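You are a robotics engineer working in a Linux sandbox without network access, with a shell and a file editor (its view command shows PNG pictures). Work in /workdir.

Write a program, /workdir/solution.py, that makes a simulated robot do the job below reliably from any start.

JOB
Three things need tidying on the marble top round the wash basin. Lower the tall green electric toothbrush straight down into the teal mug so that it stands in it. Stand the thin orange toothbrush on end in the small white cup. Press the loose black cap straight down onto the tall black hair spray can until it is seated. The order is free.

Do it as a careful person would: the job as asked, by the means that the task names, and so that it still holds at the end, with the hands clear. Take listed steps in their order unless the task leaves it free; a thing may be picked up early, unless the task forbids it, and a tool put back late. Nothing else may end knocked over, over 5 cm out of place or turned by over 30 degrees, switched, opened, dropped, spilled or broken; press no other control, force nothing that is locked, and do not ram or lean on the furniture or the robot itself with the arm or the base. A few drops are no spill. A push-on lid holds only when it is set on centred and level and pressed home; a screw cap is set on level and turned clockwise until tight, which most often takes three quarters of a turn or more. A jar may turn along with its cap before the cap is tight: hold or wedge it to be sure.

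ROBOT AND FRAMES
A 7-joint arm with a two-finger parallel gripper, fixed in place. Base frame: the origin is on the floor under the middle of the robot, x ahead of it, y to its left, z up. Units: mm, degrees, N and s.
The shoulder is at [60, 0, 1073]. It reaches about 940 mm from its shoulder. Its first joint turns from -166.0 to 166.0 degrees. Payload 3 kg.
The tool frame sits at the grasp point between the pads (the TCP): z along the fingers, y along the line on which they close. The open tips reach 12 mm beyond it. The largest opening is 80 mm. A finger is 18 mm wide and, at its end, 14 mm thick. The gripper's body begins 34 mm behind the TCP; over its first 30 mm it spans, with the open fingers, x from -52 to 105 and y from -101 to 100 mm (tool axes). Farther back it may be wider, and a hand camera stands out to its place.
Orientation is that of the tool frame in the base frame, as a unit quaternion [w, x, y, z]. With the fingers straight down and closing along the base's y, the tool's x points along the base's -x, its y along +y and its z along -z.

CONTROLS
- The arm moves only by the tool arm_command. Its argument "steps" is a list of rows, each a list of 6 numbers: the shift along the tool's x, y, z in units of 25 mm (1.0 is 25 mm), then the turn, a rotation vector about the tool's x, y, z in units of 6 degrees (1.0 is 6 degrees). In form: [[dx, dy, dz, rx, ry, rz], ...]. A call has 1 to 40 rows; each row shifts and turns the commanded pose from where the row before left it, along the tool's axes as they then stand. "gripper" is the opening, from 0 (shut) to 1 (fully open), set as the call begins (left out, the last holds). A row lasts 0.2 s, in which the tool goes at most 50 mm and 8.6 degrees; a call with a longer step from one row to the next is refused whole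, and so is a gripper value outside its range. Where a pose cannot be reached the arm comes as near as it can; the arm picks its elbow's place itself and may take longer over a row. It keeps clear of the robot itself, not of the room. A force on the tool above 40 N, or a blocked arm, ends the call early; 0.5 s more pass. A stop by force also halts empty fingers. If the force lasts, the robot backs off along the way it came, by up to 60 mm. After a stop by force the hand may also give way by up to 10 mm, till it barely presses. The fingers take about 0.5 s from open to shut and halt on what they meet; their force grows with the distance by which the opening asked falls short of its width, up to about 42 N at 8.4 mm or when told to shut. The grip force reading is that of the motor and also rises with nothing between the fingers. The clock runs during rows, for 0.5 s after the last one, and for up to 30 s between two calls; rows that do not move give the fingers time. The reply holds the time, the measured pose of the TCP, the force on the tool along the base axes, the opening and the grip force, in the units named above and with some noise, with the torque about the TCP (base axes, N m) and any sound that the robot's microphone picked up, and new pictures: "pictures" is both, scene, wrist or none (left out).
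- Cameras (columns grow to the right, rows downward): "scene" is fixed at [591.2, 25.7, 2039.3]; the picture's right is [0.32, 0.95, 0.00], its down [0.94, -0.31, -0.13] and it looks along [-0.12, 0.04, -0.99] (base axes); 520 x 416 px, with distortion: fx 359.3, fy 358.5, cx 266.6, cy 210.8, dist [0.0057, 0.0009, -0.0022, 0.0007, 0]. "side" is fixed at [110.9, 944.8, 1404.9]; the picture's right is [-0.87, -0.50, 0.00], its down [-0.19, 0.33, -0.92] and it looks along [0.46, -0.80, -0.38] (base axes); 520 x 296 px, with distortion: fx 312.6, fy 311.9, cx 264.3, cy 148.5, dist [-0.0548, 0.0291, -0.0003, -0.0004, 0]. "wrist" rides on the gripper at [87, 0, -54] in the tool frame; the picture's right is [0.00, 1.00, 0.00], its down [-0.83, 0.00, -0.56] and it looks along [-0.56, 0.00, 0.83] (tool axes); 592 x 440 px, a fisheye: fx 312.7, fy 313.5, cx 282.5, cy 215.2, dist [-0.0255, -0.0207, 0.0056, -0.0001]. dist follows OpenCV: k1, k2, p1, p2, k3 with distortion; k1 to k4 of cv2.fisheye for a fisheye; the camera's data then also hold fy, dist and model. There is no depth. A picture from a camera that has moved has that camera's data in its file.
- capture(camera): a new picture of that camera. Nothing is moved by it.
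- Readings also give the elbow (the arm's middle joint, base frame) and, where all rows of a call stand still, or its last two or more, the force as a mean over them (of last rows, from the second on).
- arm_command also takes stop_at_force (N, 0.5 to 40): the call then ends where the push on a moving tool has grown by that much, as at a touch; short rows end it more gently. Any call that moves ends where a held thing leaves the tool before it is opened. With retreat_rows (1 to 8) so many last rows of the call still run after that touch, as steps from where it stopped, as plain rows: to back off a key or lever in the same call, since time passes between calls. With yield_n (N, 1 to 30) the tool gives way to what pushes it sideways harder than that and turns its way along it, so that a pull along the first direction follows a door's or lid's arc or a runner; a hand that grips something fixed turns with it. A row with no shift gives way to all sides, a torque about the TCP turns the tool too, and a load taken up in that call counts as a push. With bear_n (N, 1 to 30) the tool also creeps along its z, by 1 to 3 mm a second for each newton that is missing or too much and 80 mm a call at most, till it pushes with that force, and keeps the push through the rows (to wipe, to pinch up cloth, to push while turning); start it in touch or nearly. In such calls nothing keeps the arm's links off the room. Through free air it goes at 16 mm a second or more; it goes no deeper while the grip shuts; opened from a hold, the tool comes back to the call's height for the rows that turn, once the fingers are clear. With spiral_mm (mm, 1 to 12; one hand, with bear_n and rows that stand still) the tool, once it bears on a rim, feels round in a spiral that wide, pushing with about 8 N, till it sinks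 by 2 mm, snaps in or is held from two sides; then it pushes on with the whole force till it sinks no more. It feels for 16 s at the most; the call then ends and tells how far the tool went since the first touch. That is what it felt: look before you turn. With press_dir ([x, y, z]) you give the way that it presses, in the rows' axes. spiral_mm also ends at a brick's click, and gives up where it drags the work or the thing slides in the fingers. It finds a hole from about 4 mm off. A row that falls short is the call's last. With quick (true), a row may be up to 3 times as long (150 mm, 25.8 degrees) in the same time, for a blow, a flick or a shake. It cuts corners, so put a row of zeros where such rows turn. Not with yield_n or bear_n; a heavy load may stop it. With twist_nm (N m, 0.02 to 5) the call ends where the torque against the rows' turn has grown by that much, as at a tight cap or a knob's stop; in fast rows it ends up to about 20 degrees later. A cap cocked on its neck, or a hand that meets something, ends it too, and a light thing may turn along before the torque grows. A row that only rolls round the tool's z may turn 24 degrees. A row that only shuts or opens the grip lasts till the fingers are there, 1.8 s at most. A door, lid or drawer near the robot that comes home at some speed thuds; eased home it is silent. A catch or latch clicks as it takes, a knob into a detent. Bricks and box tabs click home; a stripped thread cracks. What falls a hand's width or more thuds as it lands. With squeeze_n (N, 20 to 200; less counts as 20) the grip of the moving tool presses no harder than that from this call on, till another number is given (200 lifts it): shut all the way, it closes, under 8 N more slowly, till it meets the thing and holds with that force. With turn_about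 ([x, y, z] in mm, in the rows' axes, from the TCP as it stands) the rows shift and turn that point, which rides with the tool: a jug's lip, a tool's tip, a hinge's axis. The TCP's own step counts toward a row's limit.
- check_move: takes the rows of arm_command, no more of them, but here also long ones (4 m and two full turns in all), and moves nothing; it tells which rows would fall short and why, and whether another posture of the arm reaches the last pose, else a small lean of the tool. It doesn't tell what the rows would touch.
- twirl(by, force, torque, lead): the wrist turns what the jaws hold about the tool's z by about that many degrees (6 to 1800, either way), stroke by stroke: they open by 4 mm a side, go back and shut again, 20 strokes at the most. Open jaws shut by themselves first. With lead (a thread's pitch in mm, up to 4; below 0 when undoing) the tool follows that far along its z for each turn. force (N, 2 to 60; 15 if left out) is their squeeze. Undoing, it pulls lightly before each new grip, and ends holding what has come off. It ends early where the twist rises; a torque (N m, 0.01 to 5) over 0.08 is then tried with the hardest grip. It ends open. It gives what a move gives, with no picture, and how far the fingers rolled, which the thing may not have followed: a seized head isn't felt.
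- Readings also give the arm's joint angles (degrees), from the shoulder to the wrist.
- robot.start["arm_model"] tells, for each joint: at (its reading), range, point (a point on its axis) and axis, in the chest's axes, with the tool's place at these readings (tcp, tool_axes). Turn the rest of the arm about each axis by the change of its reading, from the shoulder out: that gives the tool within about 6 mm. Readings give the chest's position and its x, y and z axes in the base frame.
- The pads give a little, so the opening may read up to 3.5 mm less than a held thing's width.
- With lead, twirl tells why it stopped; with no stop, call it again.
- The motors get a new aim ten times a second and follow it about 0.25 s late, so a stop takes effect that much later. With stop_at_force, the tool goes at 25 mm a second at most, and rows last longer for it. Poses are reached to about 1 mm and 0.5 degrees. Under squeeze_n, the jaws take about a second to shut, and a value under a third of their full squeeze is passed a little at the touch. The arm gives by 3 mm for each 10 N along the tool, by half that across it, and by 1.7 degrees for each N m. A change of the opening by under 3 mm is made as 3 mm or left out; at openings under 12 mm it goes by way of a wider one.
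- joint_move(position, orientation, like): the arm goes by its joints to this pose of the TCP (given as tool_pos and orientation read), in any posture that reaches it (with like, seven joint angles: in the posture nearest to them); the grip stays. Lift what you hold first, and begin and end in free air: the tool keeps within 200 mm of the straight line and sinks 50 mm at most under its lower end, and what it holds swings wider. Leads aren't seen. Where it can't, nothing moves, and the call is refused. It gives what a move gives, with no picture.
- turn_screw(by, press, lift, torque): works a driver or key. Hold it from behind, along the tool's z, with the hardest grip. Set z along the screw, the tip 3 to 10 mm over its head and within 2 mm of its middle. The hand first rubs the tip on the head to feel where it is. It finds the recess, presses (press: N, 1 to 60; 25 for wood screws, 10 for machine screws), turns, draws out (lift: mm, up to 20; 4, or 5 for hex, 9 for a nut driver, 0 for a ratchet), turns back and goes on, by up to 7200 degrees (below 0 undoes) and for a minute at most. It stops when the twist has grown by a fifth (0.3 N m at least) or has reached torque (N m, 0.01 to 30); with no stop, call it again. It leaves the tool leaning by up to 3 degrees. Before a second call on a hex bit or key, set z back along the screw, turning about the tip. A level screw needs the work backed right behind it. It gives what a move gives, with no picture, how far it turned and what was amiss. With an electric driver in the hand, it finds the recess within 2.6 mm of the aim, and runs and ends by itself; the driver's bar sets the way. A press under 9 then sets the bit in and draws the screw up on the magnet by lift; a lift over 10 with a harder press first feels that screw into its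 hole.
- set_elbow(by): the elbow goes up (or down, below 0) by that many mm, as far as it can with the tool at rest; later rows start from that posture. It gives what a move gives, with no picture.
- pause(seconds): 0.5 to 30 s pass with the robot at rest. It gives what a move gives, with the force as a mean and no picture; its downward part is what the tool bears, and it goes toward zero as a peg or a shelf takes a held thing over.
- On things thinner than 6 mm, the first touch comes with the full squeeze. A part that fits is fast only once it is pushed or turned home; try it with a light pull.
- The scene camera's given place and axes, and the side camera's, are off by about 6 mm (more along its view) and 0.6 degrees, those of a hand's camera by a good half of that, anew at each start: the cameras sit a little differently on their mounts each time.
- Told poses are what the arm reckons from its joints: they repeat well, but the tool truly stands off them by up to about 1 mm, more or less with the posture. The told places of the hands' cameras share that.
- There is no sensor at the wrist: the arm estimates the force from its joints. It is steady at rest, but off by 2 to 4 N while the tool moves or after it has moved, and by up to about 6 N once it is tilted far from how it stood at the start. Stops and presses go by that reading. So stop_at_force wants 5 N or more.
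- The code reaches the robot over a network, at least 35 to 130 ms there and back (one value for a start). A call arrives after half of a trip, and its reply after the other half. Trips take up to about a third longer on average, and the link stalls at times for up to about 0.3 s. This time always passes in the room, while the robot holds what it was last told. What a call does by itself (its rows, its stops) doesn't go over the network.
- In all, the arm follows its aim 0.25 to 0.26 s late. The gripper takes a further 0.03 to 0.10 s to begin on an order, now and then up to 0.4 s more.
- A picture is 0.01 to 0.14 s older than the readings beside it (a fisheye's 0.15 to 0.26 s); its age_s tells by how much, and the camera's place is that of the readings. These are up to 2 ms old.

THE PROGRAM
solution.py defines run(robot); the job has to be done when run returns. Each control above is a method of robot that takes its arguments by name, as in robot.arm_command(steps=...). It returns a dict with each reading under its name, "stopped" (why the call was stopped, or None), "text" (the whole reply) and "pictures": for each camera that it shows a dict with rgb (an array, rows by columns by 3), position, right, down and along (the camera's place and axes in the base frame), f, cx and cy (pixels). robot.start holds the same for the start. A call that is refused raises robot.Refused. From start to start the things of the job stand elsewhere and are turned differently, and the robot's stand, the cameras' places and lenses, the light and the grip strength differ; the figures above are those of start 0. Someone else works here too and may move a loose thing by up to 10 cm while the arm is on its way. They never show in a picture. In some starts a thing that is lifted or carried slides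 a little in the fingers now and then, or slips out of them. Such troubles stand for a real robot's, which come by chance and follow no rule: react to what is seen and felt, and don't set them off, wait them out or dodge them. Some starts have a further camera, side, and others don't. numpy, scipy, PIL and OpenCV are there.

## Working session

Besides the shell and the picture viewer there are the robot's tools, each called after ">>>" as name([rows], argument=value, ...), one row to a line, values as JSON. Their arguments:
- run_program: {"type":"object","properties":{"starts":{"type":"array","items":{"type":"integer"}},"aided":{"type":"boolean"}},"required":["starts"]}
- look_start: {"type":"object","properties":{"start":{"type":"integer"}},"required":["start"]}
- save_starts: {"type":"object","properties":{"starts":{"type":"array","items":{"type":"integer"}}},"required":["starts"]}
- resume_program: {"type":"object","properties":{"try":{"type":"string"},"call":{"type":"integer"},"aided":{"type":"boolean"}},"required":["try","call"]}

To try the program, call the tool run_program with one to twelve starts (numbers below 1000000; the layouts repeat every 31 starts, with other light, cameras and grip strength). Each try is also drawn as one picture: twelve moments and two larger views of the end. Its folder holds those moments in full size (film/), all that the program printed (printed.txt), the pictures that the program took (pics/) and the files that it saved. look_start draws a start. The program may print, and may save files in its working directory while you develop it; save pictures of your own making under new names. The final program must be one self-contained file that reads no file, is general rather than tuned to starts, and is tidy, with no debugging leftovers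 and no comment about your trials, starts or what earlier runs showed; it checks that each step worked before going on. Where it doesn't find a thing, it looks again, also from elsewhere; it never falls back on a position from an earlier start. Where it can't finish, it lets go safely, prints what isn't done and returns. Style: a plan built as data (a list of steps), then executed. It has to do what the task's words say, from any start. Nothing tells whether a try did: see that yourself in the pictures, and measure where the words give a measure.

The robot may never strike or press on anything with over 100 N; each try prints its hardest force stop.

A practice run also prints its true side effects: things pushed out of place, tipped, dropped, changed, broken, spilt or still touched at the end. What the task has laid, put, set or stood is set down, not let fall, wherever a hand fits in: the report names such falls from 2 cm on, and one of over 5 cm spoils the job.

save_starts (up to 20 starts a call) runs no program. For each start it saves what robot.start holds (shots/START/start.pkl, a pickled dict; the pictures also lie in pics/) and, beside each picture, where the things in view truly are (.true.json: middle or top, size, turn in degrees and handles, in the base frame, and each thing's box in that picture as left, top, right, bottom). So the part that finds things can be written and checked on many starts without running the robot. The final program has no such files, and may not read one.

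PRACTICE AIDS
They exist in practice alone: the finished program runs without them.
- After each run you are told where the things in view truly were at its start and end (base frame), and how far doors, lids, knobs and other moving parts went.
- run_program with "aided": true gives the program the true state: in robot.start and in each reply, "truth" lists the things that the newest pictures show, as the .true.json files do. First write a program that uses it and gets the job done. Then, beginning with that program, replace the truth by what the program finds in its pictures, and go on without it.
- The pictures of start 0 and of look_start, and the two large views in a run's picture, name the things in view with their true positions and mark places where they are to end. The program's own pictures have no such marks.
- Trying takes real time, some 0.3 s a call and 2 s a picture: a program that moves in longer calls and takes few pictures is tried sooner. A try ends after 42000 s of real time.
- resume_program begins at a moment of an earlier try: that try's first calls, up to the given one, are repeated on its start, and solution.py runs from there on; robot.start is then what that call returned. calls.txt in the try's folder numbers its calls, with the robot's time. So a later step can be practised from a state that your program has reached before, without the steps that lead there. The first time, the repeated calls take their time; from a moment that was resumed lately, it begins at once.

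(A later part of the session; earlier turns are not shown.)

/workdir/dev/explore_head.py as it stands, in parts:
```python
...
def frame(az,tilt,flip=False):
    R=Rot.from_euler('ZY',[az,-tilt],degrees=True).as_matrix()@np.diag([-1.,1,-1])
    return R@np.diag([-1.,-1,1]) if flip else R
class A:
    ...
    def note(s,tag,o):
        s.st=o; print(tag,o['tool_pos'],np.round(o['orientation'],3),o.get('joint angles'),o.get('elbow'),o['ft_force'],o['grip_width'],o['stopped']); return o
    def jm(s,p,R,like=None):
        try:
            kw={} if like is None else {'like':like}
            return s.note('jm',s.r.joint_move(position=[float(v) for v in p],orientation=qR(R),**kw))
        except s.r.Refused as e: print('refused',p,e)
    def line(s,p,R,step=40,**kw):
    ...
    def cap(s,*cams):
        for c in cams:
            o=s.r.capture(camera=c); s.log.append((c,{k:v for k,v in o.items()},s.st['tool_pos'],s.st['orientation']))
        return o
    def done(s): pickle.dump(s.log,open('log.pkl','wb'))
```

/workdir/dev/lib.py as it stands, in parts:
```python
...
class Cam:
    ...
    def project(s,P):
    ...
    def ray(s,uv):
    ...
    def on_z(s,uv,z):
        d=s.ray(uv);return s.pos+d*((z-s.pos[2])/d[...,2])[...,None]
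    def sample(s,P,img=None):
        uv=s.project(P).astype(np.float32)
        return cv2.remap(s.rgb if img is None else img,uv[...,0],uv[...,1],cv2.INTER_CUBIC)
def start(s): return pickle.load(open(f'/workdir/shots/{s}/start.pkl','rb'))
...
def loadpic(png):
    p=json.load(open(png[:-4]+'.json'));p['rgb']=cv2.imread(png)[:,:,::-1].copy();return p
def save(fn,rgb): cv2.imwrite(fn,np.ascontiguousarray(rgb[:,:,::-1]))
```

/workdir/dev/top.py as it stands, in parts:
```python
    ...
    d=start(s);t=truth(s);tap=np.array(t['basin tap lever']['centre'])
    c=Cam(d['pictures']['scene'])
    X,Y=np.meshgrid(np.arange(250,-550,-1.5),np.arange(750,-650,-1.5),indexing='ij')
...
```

View /workdir/tmp/a.jpg

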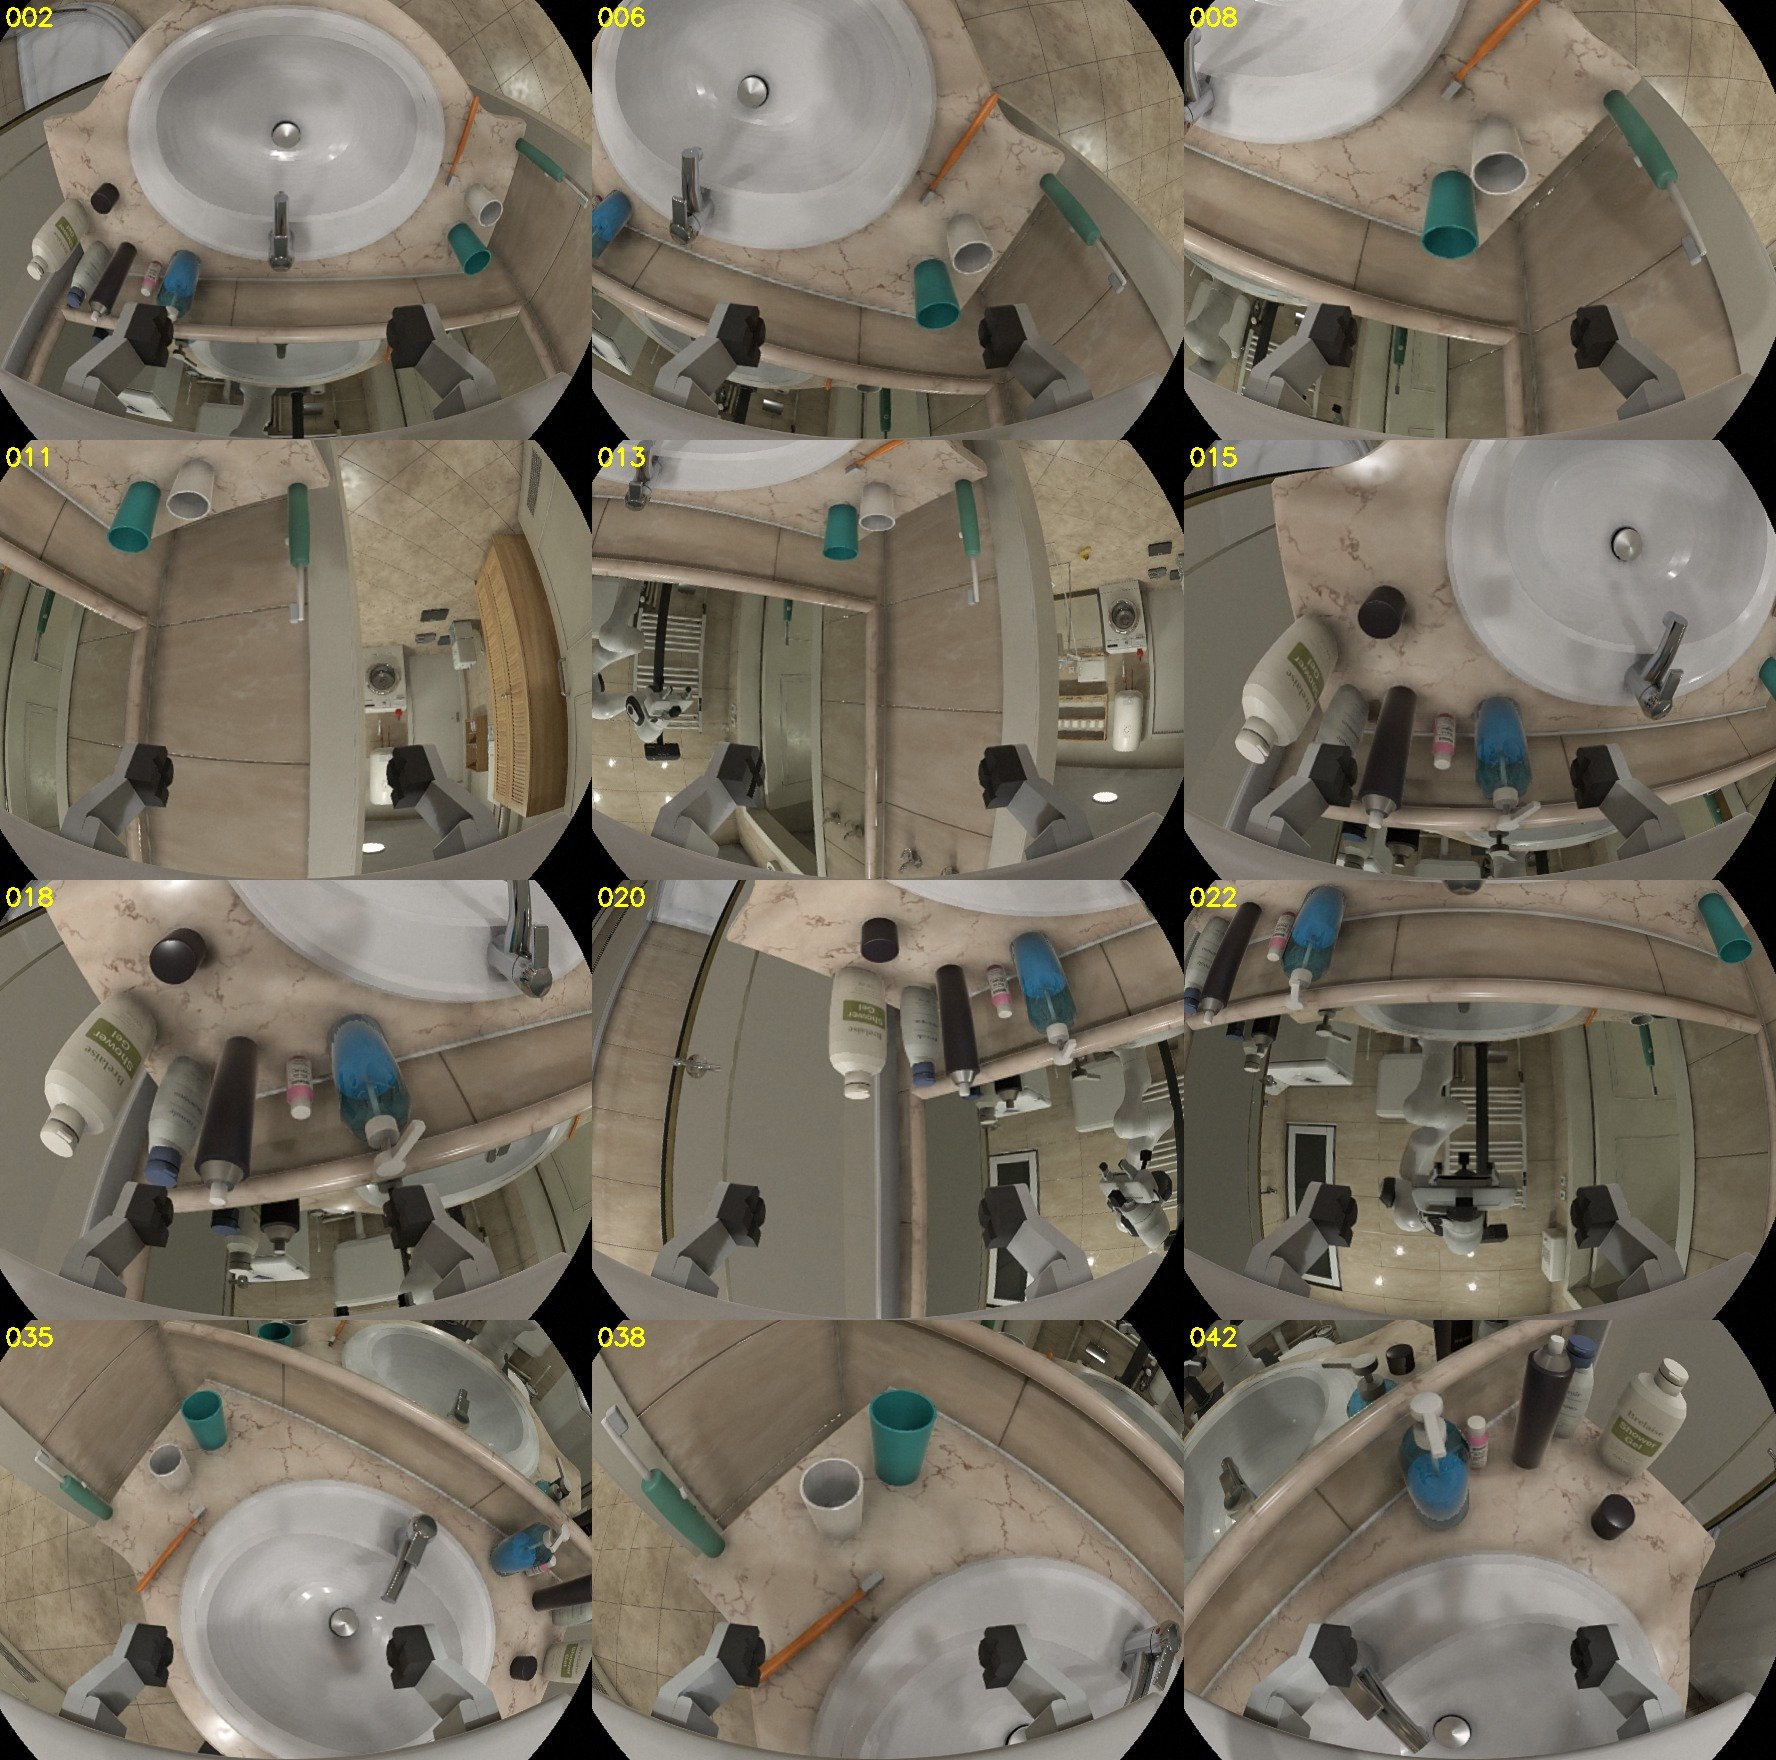

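View /workdir/tmp/b.png

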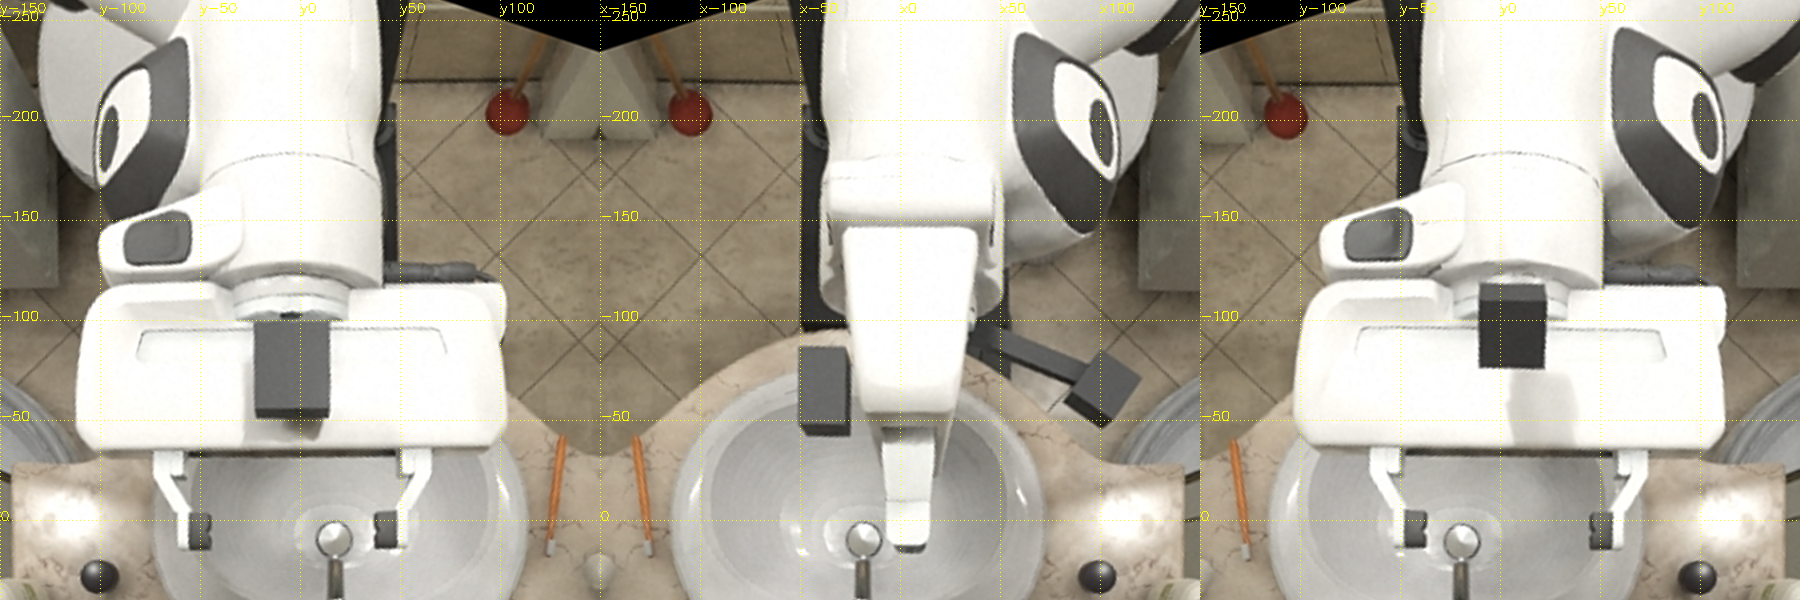

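```bash
cd /workdir/dev; cat > m1.py <<'E'
from lib import *
D='/workdir/runs/003_start0/pics/'
C={l:Cam(loadpic(D+l+'_wrist.png')) for l in ['000','002','006','008','011','013','015','018','020','022','035','038','042','045']}
off={'002':(0,0),'006':(592,0),'008':(1184,0),'011':(0,440),'013':(592,440),'015':(1184,440),'018':(0,880),'020':(592,880),'022':(1184,880),'035':(0,1320),'038':(592,1320),'042':(1184,1320)}
def tri(obs):
    A=np.zeros((3,3));b=np.zeros(3)
    for l,u,v in obs:
        d=C[l].ray([u-off[l][0],v-off[l][1]]);M=np.eye(3)-np.outer(d,d);A+=M;b+=M@C[l].pos
    return np.round(np.linalg.solve(A,b)-[666,95,0])
def vline(obs):
    A=np.zeros((2,2));b=np.zeros(2)
    for l,u,v in obs:
        d=C[l].ray([u-off[l][0],v-off[l][1]])[:2];d/=np.linalg.norm(d);M=np.eye(2)-np.outer(d,d);A+=M;b+=M@C[l].pos[:2]
    return np.round(np.linalg.solve(A,b)-[666,95])
print('corner',vline([('008',1527,300),('011',160,620),('013',886,620),('038',845,1350),('002',512,280)]))
print('frame inner',vline([('008',1700,210),('011',309,700),('013',995,700),('002',560,230)]))
print('frame outer',vline([('011',359,700),('013',1055,700),('008',1758,220)]))
print('mirror frame corner',tri([('008',1508,337),('011',143,626),('013',872,606),('002',518,311)]))
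print('mirror frame corner R',tri([('002',66,313),('020',917,1098)]))
print('shower hinge',vline([('020',875,1150),('018',105,1185),('015',1225,800),('042',1598,1330)]))
def hp(im):
    g=im.astype(np.float32).mean(2);return cv2.GaussianBlur(g,(0,0),1)-cv2.GaussianBlur(g,(0,0),6)
def ncc(a,b): return (a*b).sum()/np.sqrt((a*a).sum()*(b*b).sum())
X,Z=np.meshgrid(np.arange(560,770,1.5),np.arange(900,1150,1.5))
print('left',[(y-95,round(float(ncc(hp(C['011'].sample(np.stack([X,X*0+y,Z],-1))),hp(C['008'].sample(np.stack([X,X*0+y,Z],-1))))),2)) for y in range(620,760,10)])
Y,Z=np.meshgrid(np.arange(200,400,1.5),np.arange(890,990,1.5))
print('back',[(x-666,round(float(ncc(hp(C['006'].sample(np.stack([Y*0+x,Y,Z],-1))),hp(C['022'].sample(np.stack([Y*0+x,Y,Z],-1))))),2)) for x in range(776,820,4)])
def prof(l,c,w,h,s=4):
    cam=C[l];d=np.array(c,float)-cam.pos[:2];d/=np.linalg.norm(d);u=np.array([d[1],-d[0]])
    U,Z=np.meshgrid(np.arange(-w,w,1/s),np.arange(1110,870,-1/s))
    im=cam.sample(np.stack([c[0]+U*u[0],c[1]+U*u[1],Z],-1)).copy()
    for z in range(880,1110,20): im[(1110-z)*s,::5]=(255,255,0);cv2.putText(im,str(z-880),(0,(1110-z)*s),0,.4,(255,255,0),1)
    for v in range(-w//10*10+10,w,10): im[::8,(v+w)*s]=(255,255,0) if v else (255,0,0)
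    return im
save('../tmp/b.png',np.hstack([prof('038',(458,577),30,0),prof('008',(458,577),30,0),prof('038',(680,482),50,0),prof('038',(580,487),40,0),prof('042',(723,-241),40,0),prof('020',(580,-243),40,0)]))
E
python3 m1.py
```

```text
corner [176. 644.]
frame inner [-230.  393.]
frame outer [-259.  685.]
mirror frame corner [ 154.  576. 1019.]
mirror frame corner R [  99. -457. 1052.]
shower hinge [ 117. -594.]
left [(525, 0.3), (535, 0.3), (545, 0.28), (555, 0.18), (565, 0.19), (575, 0.21), (585, 0.22), (595, 0.23), (605, 0.23), (615, 0.22), (625, 0.22), (635, 0.21), (645, 0.21), (655, 0.21)]
back [(110, 0.53), (114, 0.57), (118, 0.6), (122, 0.64), (126, 0.68), (130, 0.33), (134, 0.41), (138, 0.28), (142, 0.21), (146, 0.17), (150, 0.17)]
```

View /workdir/tmp/b.png

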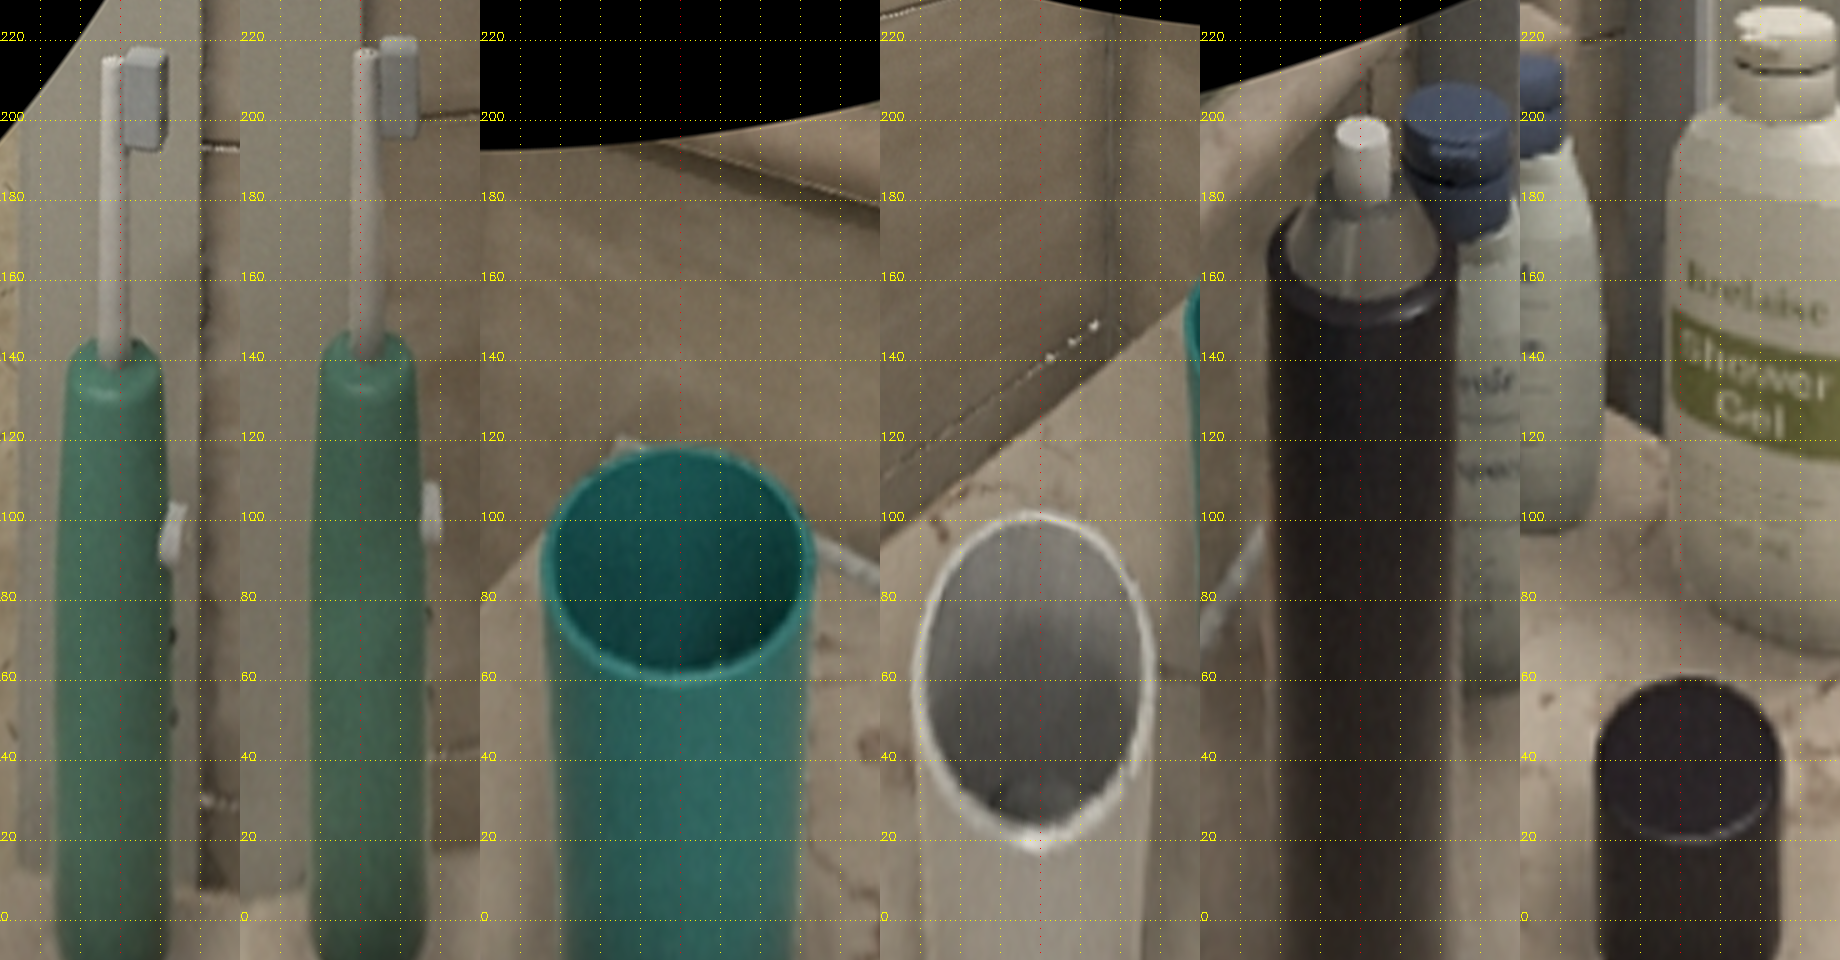

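```bash
cd /workdir
cd dev; cat > cal.py <<'E'
from lib import *
from scipy.spatial.transform import Rotation as Rot
from scipy.optimize import least_squares
import copy
def Rq(q): return Rot.from_quat([q[1],q[2],q[3],q[0]]).as_matrix()
def fix(c,Rt,x):
    c=copy.copy(c);c.pos=c.pos+Rt@x[:3];c.R=c.R@(Rt@Rot.from_rotvec(np.radians(x[3:6])).as_matrix()@Rt.T).T;return c
def calibrate(V,tap):
    x=np.zeros(7);s=1.5
    X,Y=np.meshgrid(np.arange(-450,125,s),np.arange(-490,490,s),indexing='ij')
    ok=(((X+165)/240)**2+(Y/285)**2>1)&((X>-255)|(((X+100)/345)**2+(Y/400)**2<1))
    for it in range(2):
        P=np.stack([X+tap[0],Y+tap[1],X*0+880+x[6]],-1);T=[];cams=[fix(c,R,x) for c,R in V]
        for c in cams:
            g=np.log(c.sample(P).astype(np.float32).mean(2)+5);uv=c.project(P)
            d=P-c.pos;r=np.linalg.norm(d,axis=-1)
            T.append((cv2.GaussianBlur(g,(0,0),.8)-cv2.GaussianBlur(g,(0,0),4),ok&(uv[...,0]>8)&(uv[...,0]<584)&(uv[...,1]>8)&(uv[...,1]<400)&(r<700)&(-d[...,2]/r>.45)))
        M=[];h=14;w=9 if it==0 else 4
        for a in range(len(V)):
          for b in range(a+1,len(V)):
            m=cv2.erode((T[a][1]&T[b][1]).astype(np.uint8),np.ones((2*h-3,2*h-3)))
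            for i in range(h+w,X.shape[0]-h-w,10):
              for j in range(h+w,X.shape[1]-h-w,10):
                if not m[i,j]: continue
                r=cv2.matchTemplate(T[b][0][i-h-w:i+h+w+1,j-h-w:j+h+w+1],T[a][0][i-h:i+h+1,j-h:j+h+1],cv2.TM_CCOEFF_NORMED)
                u,v=np.unravel_index(r.argmax(),r.shape)
                if r[u,v]<.7 or min(u,v)==0 or max(u,v)==2*w: continue
                du=.5*(r[u-1,v]-r[u+1,v])/(r[u-1,v]-2*r[u,v]+r[u+1,v]);dv=.5*(r[u,v-1]-r[u,v+1])/(r[u,v-1]-2*r[u,v]+r[u,v+1])
                M.append((a,b,*cams[a].project(P[i,j]),*cams[b].project(P[i,j]+s*np.array([u+du-w,v+dv-w,0]))))
        M=np.array(M)
        def res(x):
            A=np.zeros((len(M),3));B=A.copy()
            for k,(c,R) in enumerate(V):
                c=fix(c,R,x);m=M[:,0]==k;A[m]=c.on_z(M[m,2:4],880+x[6]);m=M[:,1]==k;B[m]=c.on_z(M[m,4:6],880+x[6])
            return (A-B)[:,:2].ravel()
        r0=res(x);x=least_squares(res,x,loss='cauchy',f_scale=.7).x
        print(len(M),np.round(x,2),np.median(abs(r0)),np.median(abs(res(x))))
    return x
if __name__=='__main__':
    log=pickle.load(open('../runs/003_start0/log.pkl','rb'))
    V=[(Cam(o['pictures']['wrist']),Rq(q)) for c,o,p,q in log if c=='wrist']
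    x=calibrate(V,(666,95));calibrate(V[::2],(666,95));calibrate(V[1::2],(666,95))
    L=['002','006','008','011','013','015','018','020','022','035','038','042','045']
    C={l:fix(c,R,x) for l,(c,R) in zip(L,V)};pickle.dump(C,open('../tmp/C.pkl','wb'))
    def sheet(ls,f,A,B,s):
        U,W=np.meshgrid(np.arange(*A,s*np.sign(A[1]-A[0])),np.arange(*B,s*np.sign(B[1]-B[0])));out=[]
        for l in ls:
            im=C[l].sample(f(U,W)+[666,95,0]).copy()
            for v in range(-1000,1500,50):
                k=int(abs(v-A[0])/s)
                if min(A)<v<max(A): im[::5,k]=(255,255,0);cv2.putText(im,str(v),(k,10),0,.35,(255,255,0),1)
                k=int(abs(v-B[0])/s)
                if min(B)<v<max(B): im[k,::5]=(255,255,0);cv2.putText(im,str(v),(0,k),0,.35,(255,255,0),1)
            out.append(im)
        return np.hstack(out)
    a=sheet(['008','011','013','035'],lambda u,w:np.stack([u,u*0+600,w],-1),(-350,200),(1250,850),1.25)
    b=sheet(['008','011','022','038'],lambda u,w:np.stack([u*0+126,u,w],-1),(700,150),(1150,850),1.25)
    c=sheet(['002','015','035','042'],lambda u,w:np.stack([w,u,u*0+880],-1),(0,-550),(170,-470),1.25)
    save('../tmp/b.png',np.vstack([a,b,c]))
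E
python3 cal.py
```

```text
5436 [ 0.31  0.16  1.49 -0.06  0.13 -0.07 -1.14] 1.899200482955223 1.0864380672691993
5376 [ 0.32  0.29  1.52 -0.04  0.12 -0.07 -1.15] 1.051568818318401 1.0537774938289886
1260 [ 1.86  2.55  3.    0.22 -0.14 -0.04 -3.18] 2.3540191005692463 0.9181598397961181
1229 [ 2.15  2.53  3.1   0.21 -0.19 -0.04 -2.95] 0.7592243891344026 0.7445224673573989
1043 [-0.03  0.96  1.1  -0.    0.19  0.06 -0.32] 2.103111535442494 0.6999279727638168
1040 [-0.51  0.47  1.07  0.01  0.26 -0.07 -0.96] 0.6930061495405226 0.7612068762833246
```

View /workdir/tmp/b.png

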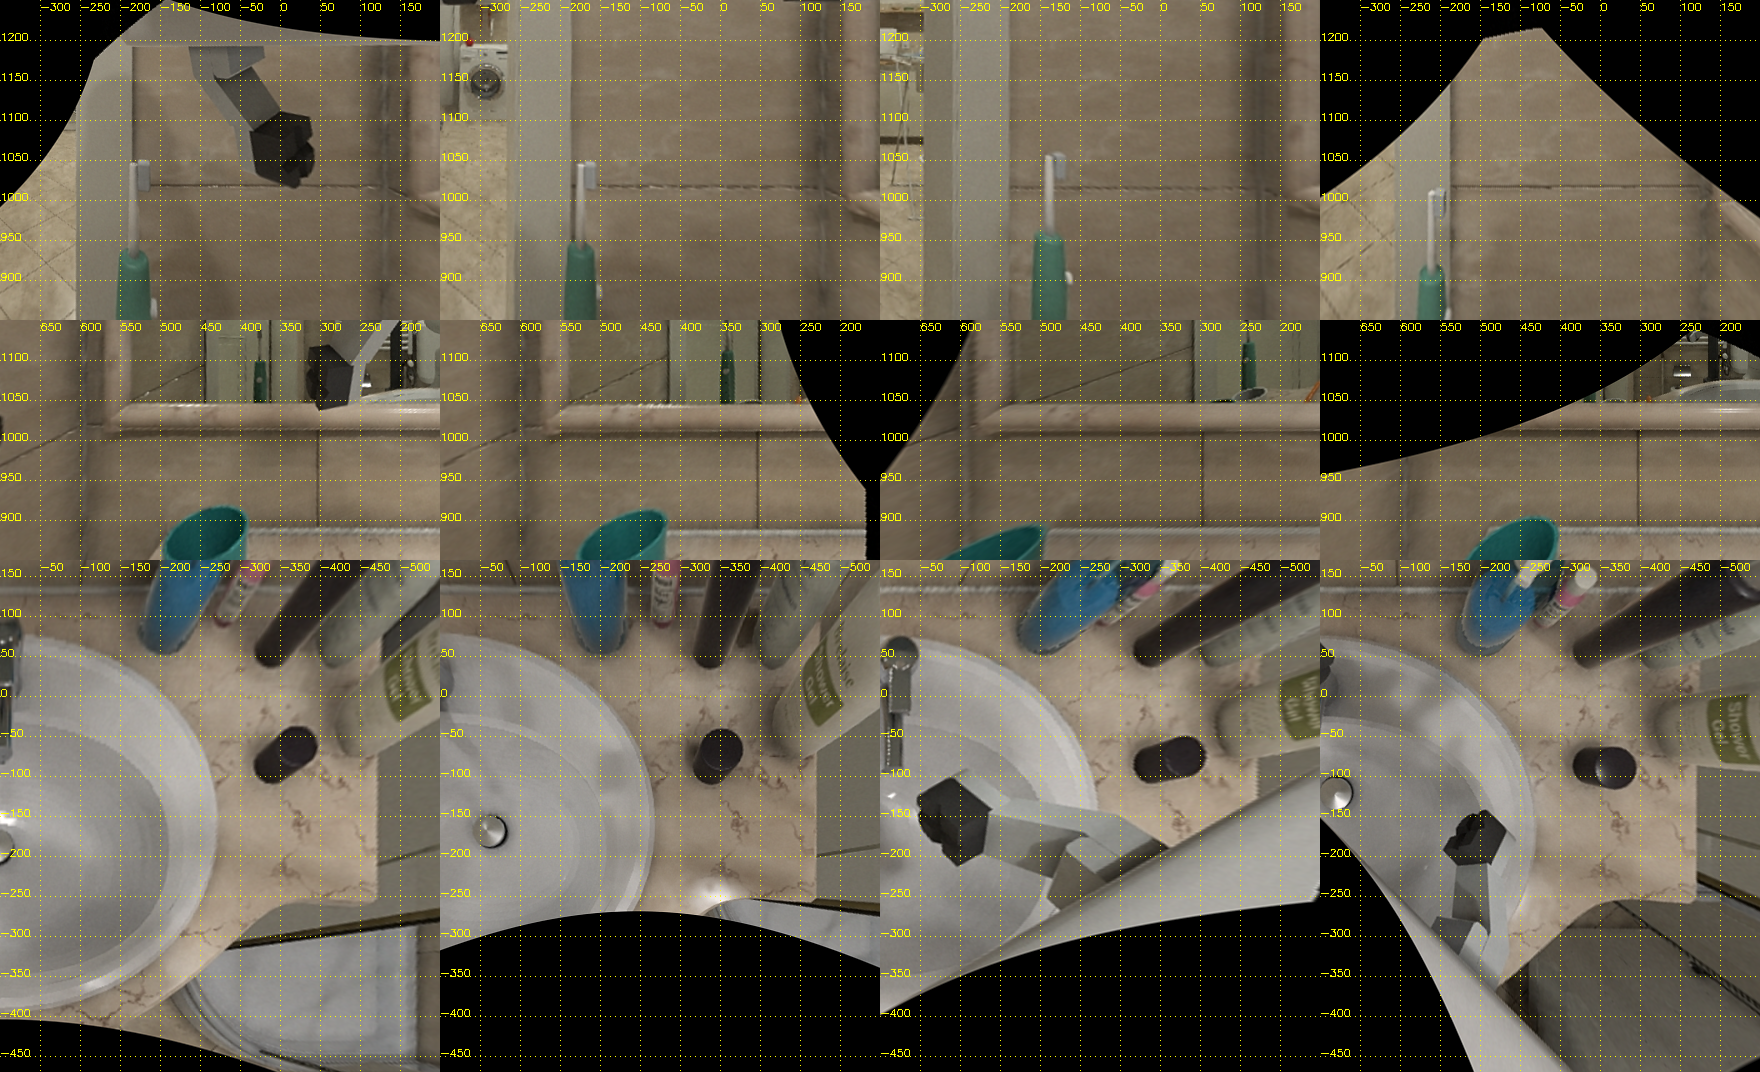

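```bash
cd /workdir
cat > dev/kin.py <<'E'
import numpy as np
from scipy.spatial.transform import Rotation
class Chain:
    def __init__(self, start):
        m = start["arm_model"]
        axes, origin = np.array(start["chest axes"], float), np.array(start["chest position"], float)
        self.rest = np.array(m["at"], float)
        self.limits = np.array(m["range"], float)
        self.points = np.array(m["point"]) @ axes + origin
        self.axes = np.array(m["axis"]) @ axes
        self.axes /= np.linalg.norm(self.axes, axis=1, keepdims=True)
        self.tcp = np.array(m["tcp"]) @ axes + origin
        self.tool = Rotation.from_matrix((np.array(m["tool_axes"]) @ axes).T).as_matrix()
    def forward(self, q):
        q = np.atleast_2d(q); n = len(q)
        rot, shift = np.tile(np.eye(3), (n, 1, 1)), np.zeros((n, 3))
        points, axes = np.empty((n, 7, 3)), np.empty((n, 7, 3))
        for i, (p, a) in enumerate(zip(self.points, self.axes)):
            points[:, i], axes[:, i] = rot @ p + shift, rot @ a
            k = np.cross(np.eye(3), a); t = np.radians(q[:, i] - self.rest[i])[:, None, None]
            rot = rot @ (np.eye(3) + np.sin(t) * k + (1 - np.cos(t)) * (k @ k))
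            shift = points[:, i] - rot @ p
        return rot @ self.tcp + shift, rot @ self.tool, points, axes
    def solve(self, pos, rot, seed, rounds=60, settle=True):
        q = np.array(seed, float); lo, hi = self.limits.T
        for it in range(rounds):
            p, r, points, axes = self.forward(q)
            err = np.concatenate([(pos - p) / 300, Rotation.from_matrix(rot @ r.transpose(0, 2, 1)).as_rotvec()], 1)
            jac = np.concatenate([np.cross(axes, p[:, None] - points) / 300, axes], 2).transpose(0, 2, 1)
            pull = np.zeros_like(q)
            if settle and it < rounds - 10:
                pull = -0.25 * ((q - (lo + hi) / 2) / ((hi - lo) / 2)) ** 5
                pull += 0.3 * np.cross(axes, points[:, 3:4] - points)[..., 2] * (np.arange(7) < 3) / 300
            aim = err - (jac @ pull[..., None])[..., 0]
            step = pull + (jac.transpose(0, 2, 1) @ np.linalg.solve(jac @ jac.transpose(0, 2, 1) + 2e-3 * np.eye(6), aim[..., None]))[..., 0]
            step *= 0.4 / np.maximum(np.abs(step).max(1, keepdims=True), 0.4)
            q = np.clip(q + np.degrees(step), lo + 4, hi - 4)
        return q, np.linalg.norm(err, axis=1) * 300
E
cat dev/explore_head.py dev/kin.py > solution.py; cat >> solution.py <<'E'
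Z=np.array([0,0,1.])
def run(robot):
    a=A(robot); ch=Chain(robot.start)
    def go(p,R):
        az=np.degrees(np.arctan2(p[1],p[0]-60))
        seeds=np.array([[az,10,0,90,j5,50,j7] for j5 in (0,) for j7 in (-170,-45,60)],float)
        q,e=ch.solve(np.array(p,float)[None],R[None],seeds);k=np.argmin(e);print('ik',np.round(q[k]),e[k]);t=a.st['time_s']
        o=a.jm(p,R,like=[float(v) for v in q[k]]);print('   dt',o['time_s']-t,np.round(np.array(o['tool_pos'])-p,1))
    def still(n=2,**kw):
        o=a.note('still',robot.arm_command(steps=[[0]*6]*n,**kw));return o
    def look(*c):
        still();a.cap('wrist',*c)
        for t in a.log[-1][1]['truth']['things'] if isinstance(a.log[-1][1]['truth'],dict) else a.log[-1][1]['truth']:
            if t['name'] in ('electric toothbrush','toothbrush','hair spray can cap','hair spray can'): print('      ',t['name'],t['centre'],t['yaw'],t['tilt'])
    a.line([330,0,1350],frame(0,0));look('scene')
    for p,R in (([480,300,1200],frame(20,0)),([500,-100,1200],frame(-10,0)),([500,-30,1200],frame(-40,35,True)),([450,300,1200],frame(45,40,True))):
        go(p,R);look()
    # electric brush
    R=frame(55,70,True);g=np.array([490,628,1006.])
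    go(g-110*R[:,2]+20*Z,R);look()
    a.line(g-45*R[:,2],R,step=25);look()
    a.line(g,R,step=15);look()
    print(still(5,gripper=0)['text']);look()
    a.line(g+125*Z,R,step=20);look('scene')
    R=frame(35,70,True);m=np.array([680,527,1006.])
    a.line(m+125*Z-80*R[:,2]*[1,1,0],R,step=25);look('scene')
    a.line(m+125*Z,R,step=20);look('scene')
    a.line(m+20*Z,R,step=20,stop_at_force=10);look()
    print(a.line(m-4*Z,R,step=3,stop_at_force=6)['text']);look()
    still(4,gripper=.6)
    a.line(m-80*R[:,2],R,step=20);look('scene')
    a.line([480,330,1200],R,gripper=.4)
    # thin brush
    R=frame(0,25);g=np.array([545,432,896.])
    go(g+230*Z-60*R[:,2],R)
    a.line(g-110*R[:,2],R);look()
    a.line(g-30*R[:,2],R,step=20);look()
    a.line(g,R,step=5,stop_at_force=8);look()
    print(still(5,gripper=0)['text']);look()
    a.line(g-80*R[:,2],R,step=15);look('scene')
    a.line([480,330,1130],R)
    R=frame(50,65,True);c=np.array([580,532,884+125.])
    go(c+100*Z-100*R[:,2]*[1,1,0],R);look('scene','side')
    a.line(c+90*Z,R,step=20);look('scene')
    a.line(c+2*Z,R,step=15,stop_at_force=8);look('scene')
    still(4,gripper=.6);look('scene')
    a.line(c-80*R[:,2],R,step=20);look('scene','side')
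    a.line([450,300,1220],R,gripper=1)
    # cap
    R=frame(-25,22);g=np.array([580,-198,905.])
    go(g+230*Z-60*R[:,2],R)
    a.line(g-110*R[:,2],R);look()
    a.line(g,R,step=15,stop_at_force=8);look()
    print(still(5,gripper=0)['text']);look()
    a.line(g-60*R[:,2]+20*Z,R,step=15);look()
    a.line([540,-180,1125],R);look()
    c=np.array([661,-147,905.+168])
    a.line(c+45*Z,R,step=20);look('side')
    print(a.line(c-12*Z,R,step=3,stop_at_force=8)['text']);look('side')
    print(a.line(np.array(a.st['tool_pos'])-15*Z,R,step=1,stop_at_force=30)['text']);look('side')
    still(4,gripper=1)
    a.line(c-90*R[:,2],R,step=20);look('scene','side')
    go([500,-30,1200],frame(-40,35,True));look()
    go([450,300,1200],frame(45,40,True));look()
    a.done()
E
```

```text
(no output)
```

>>> run_program(starts=[30], aided=true)

```text
start 30: the program ran to its end; ended at 154 s after 133 calls; force stops 0; side effects: rinse cup was pushed out of place; picture: runs/004_start30/film.png
truly, at the start (base frame, mm): electric toothbrush middle [490.0, 628.0, 989.0], turned -172.0 degrees; tooth mug top [680.0, 527.0, 884.0], turned 180.0 degrees; toothbrush middle [580.0, 432.0, 889.0], turned 180.0 degrees; rinsing cup top [580.0, 532.0, 884.0], turned 180.0 degrees; hair spray can middle [661.0, -147.0, 979.0], turned 96.0 degrees
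truly, at the end (base frame, mm): electric toothbrush middle [681.0, 527.0, 993.0], turned 168.0 degrees; tooth mug top [680.0, 527.0, 884.0], turned 180.0 degrees; toothbrush middle [506.0, 413.0, 902.0], turned 58.0 degrees; rinsing cup top [617.0, 574.0, 884.0], turned -175.0 degrees; hair spray can middle [662.0, -147.0, 979.0], turned 96.0 degrees; basin tap lever middle [666.0, 145.0, 957.0], turned to -0.0 degrees (shut 0.0, open 28.0); tooth mug middle [680.0, 527.0, 928.0], turned 180.0 degrees; rinsing cup middle [617.0, 574.0, 915.0], turned -175.0 degrees
truly, parts that move: basin tap lever turns from 0 (shut) to 28 (open) degrees: -0 at the start, -0 to -0 on the way, -0 at the end; electric toothbrush button slides from 0 (shut) to 2 (open) mm: -0 at the start, -0 to -0 on the way, -0 at the end; shower gel flip cap turns from 0 (shut) to 130 (open) degrees: -0 at the start, -0 to -0 on the way, -0 at the end; soap dispenser pump slides from 0 (shut) to 14 (open) mm: -0 at the start, -0 to -0 on the way, -0 at the end; shampoo flip cap turns from 0 (shut) to 130 (open) degrees: -0 at the start, -0 to -0 on the way, -0 at the end; shower wall-side door turns from 0 (shut) to 36 (open) degrees: 31 at the start, 31 to 31 on the way, 31 at the end; vanity first door turns from 0 (shut) to 88 (open) degrees: 0 at the start, 0 to 0 on the way, 0 at the end
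24.0, 1384.0]
joints allow a turn about the tool's z of: [100.0, -230.0]
chest position: [-0.3, 0.1, 1073.0]
chest axes: [[1.0, 0.0, 0.0005], [0.0, 1.0, -0.0001], [-0.0005, 0.0001, 1.0]]
heard: snap
still [662.1, -146.9, 1074.9] [ 0.192  0.211  0.958 -0.043] [-18.4, 2.9, 5.3, 121.8, -8.8, 33.3, 18.0] [156.0, -24.0, 1384.0] [2.5, -0.3, 22.9] 44.3 None
       electric toothbrush [681.0, 527.0, 993.0] 168.0 0
       toothbrush [506.0, 413.0, 902.0] 58.0 0
       hair spray can [662.0, -147.0, 979.0] 96.0 0
       hair spray can cap [662.0, -147.0, 1070.0] 178.0 0
still [662.0, -146.9, 1074.9] [ 0.192  0.211  0.958 -0.043] [-18.4, 2.8, 5.2, 121.9, -8.8, 33.3, 18.0] [155.0, -23.9, 1385.1] [0.7, 0.0, 0.2] 80.0 None
line [630.5, -133.0, 1143.0] [ 0.177  0.215  0.959 -0.041] [-17.6, -6.1, 5.3, 121.4, -6.0, 44.3, 16.6] [108.0, -6.9, 1396.0] [-0.8, 1.1, -0.8] 80.0 None
   err [  0.1  -0.2 -13.4] [-0.2 -1.1 -0.2]
still [630.6, -133.1, 1142.6] [ 0.177  0.215  0.959 -0.041] [-17.6, -6.0, 5.3, 121.4, -6.1, 44.3, 16.6] [108.9, -7.2, 1396.0] [-0.9, 1.1, -0.8] 80.0 None
       electric toothbrush [681.0, 527.0, 993.0] 168.0 0
       toothbrush [506.0, 413.0, 902.0] 58.0 0
       hair spray can [662.0, -147.0, 979.0] 96.0 0
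       hair spray can cap [662.0, -147.0, 1070.0] 178.0 0
ik [   6.  -36.   -2.  143.  -33.   51. -121.] 4.750474608966742e-13
jm [500.2, -29.8, 1199.6] [ 0.103  0.895 -0.327  0.284] [5.6, -36.0, -2.2, 143.1, -32.8, 50.6, -120.1] [-58.1, -14.9, 1377.0] [-0.7, 1.3, 0.3] 80.0 None
   dt 4.300000000000011 [ 0.2  0.2 -0.4]
still [500.3, -30.0, 1199.5] [ 0.103  0.895 -0.328  0.285] [5.6, -36.0, -2.2, 143.1, -32.8, 50.6, -120.1] [-58.1, -14.9, 1377.0] [-0.8, 1.2, 0.3] 80.0 None
       electric toothbrush [681.0, 527.0, 993.0] 168.0 0
       toothbrush [506.0, 413.0, 902.0] 58.0 0
       hair spray can [662.0, -147.0, 979.0] 96.0 0
       hair spray can cap [662.0, -147.0, 1070.0] 178.0 0
ik [  67.  -35.  -28.  144.  -23.   28. -172.] 2.3088562371722375e-13
jm [450.1, 299.8, 1200.0] [-0.133  0.868  0.36   0.314] [66.5, -34.8, -28.3, 144.4, -22.2, 28.3, -172.1] [48.0, -125.9, 1374.0] [-0.3, 1.4, -1.0] 80.0 None
   dt 2.6999999999999886 [ 0.1 -0.2  0. ]
still [450.1, 299.6, 1200.0] [-0.132  0.869  0.359  0.315] [66.4, -34.8, -28.3, 144.4, -22.2, 28.3, -172.1] [47.0, -125.9, 1374.0] [-0.3, 1.4, -1.0] 80.0 None
       electric toothbrush [681.0, 527.0, 993.0] 168.0 0
       toothbrush [506.0, 413.0, 902.0] 58.0 0
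       hair spray can [662.0, -147.0, 979.0] 96.0 0
```

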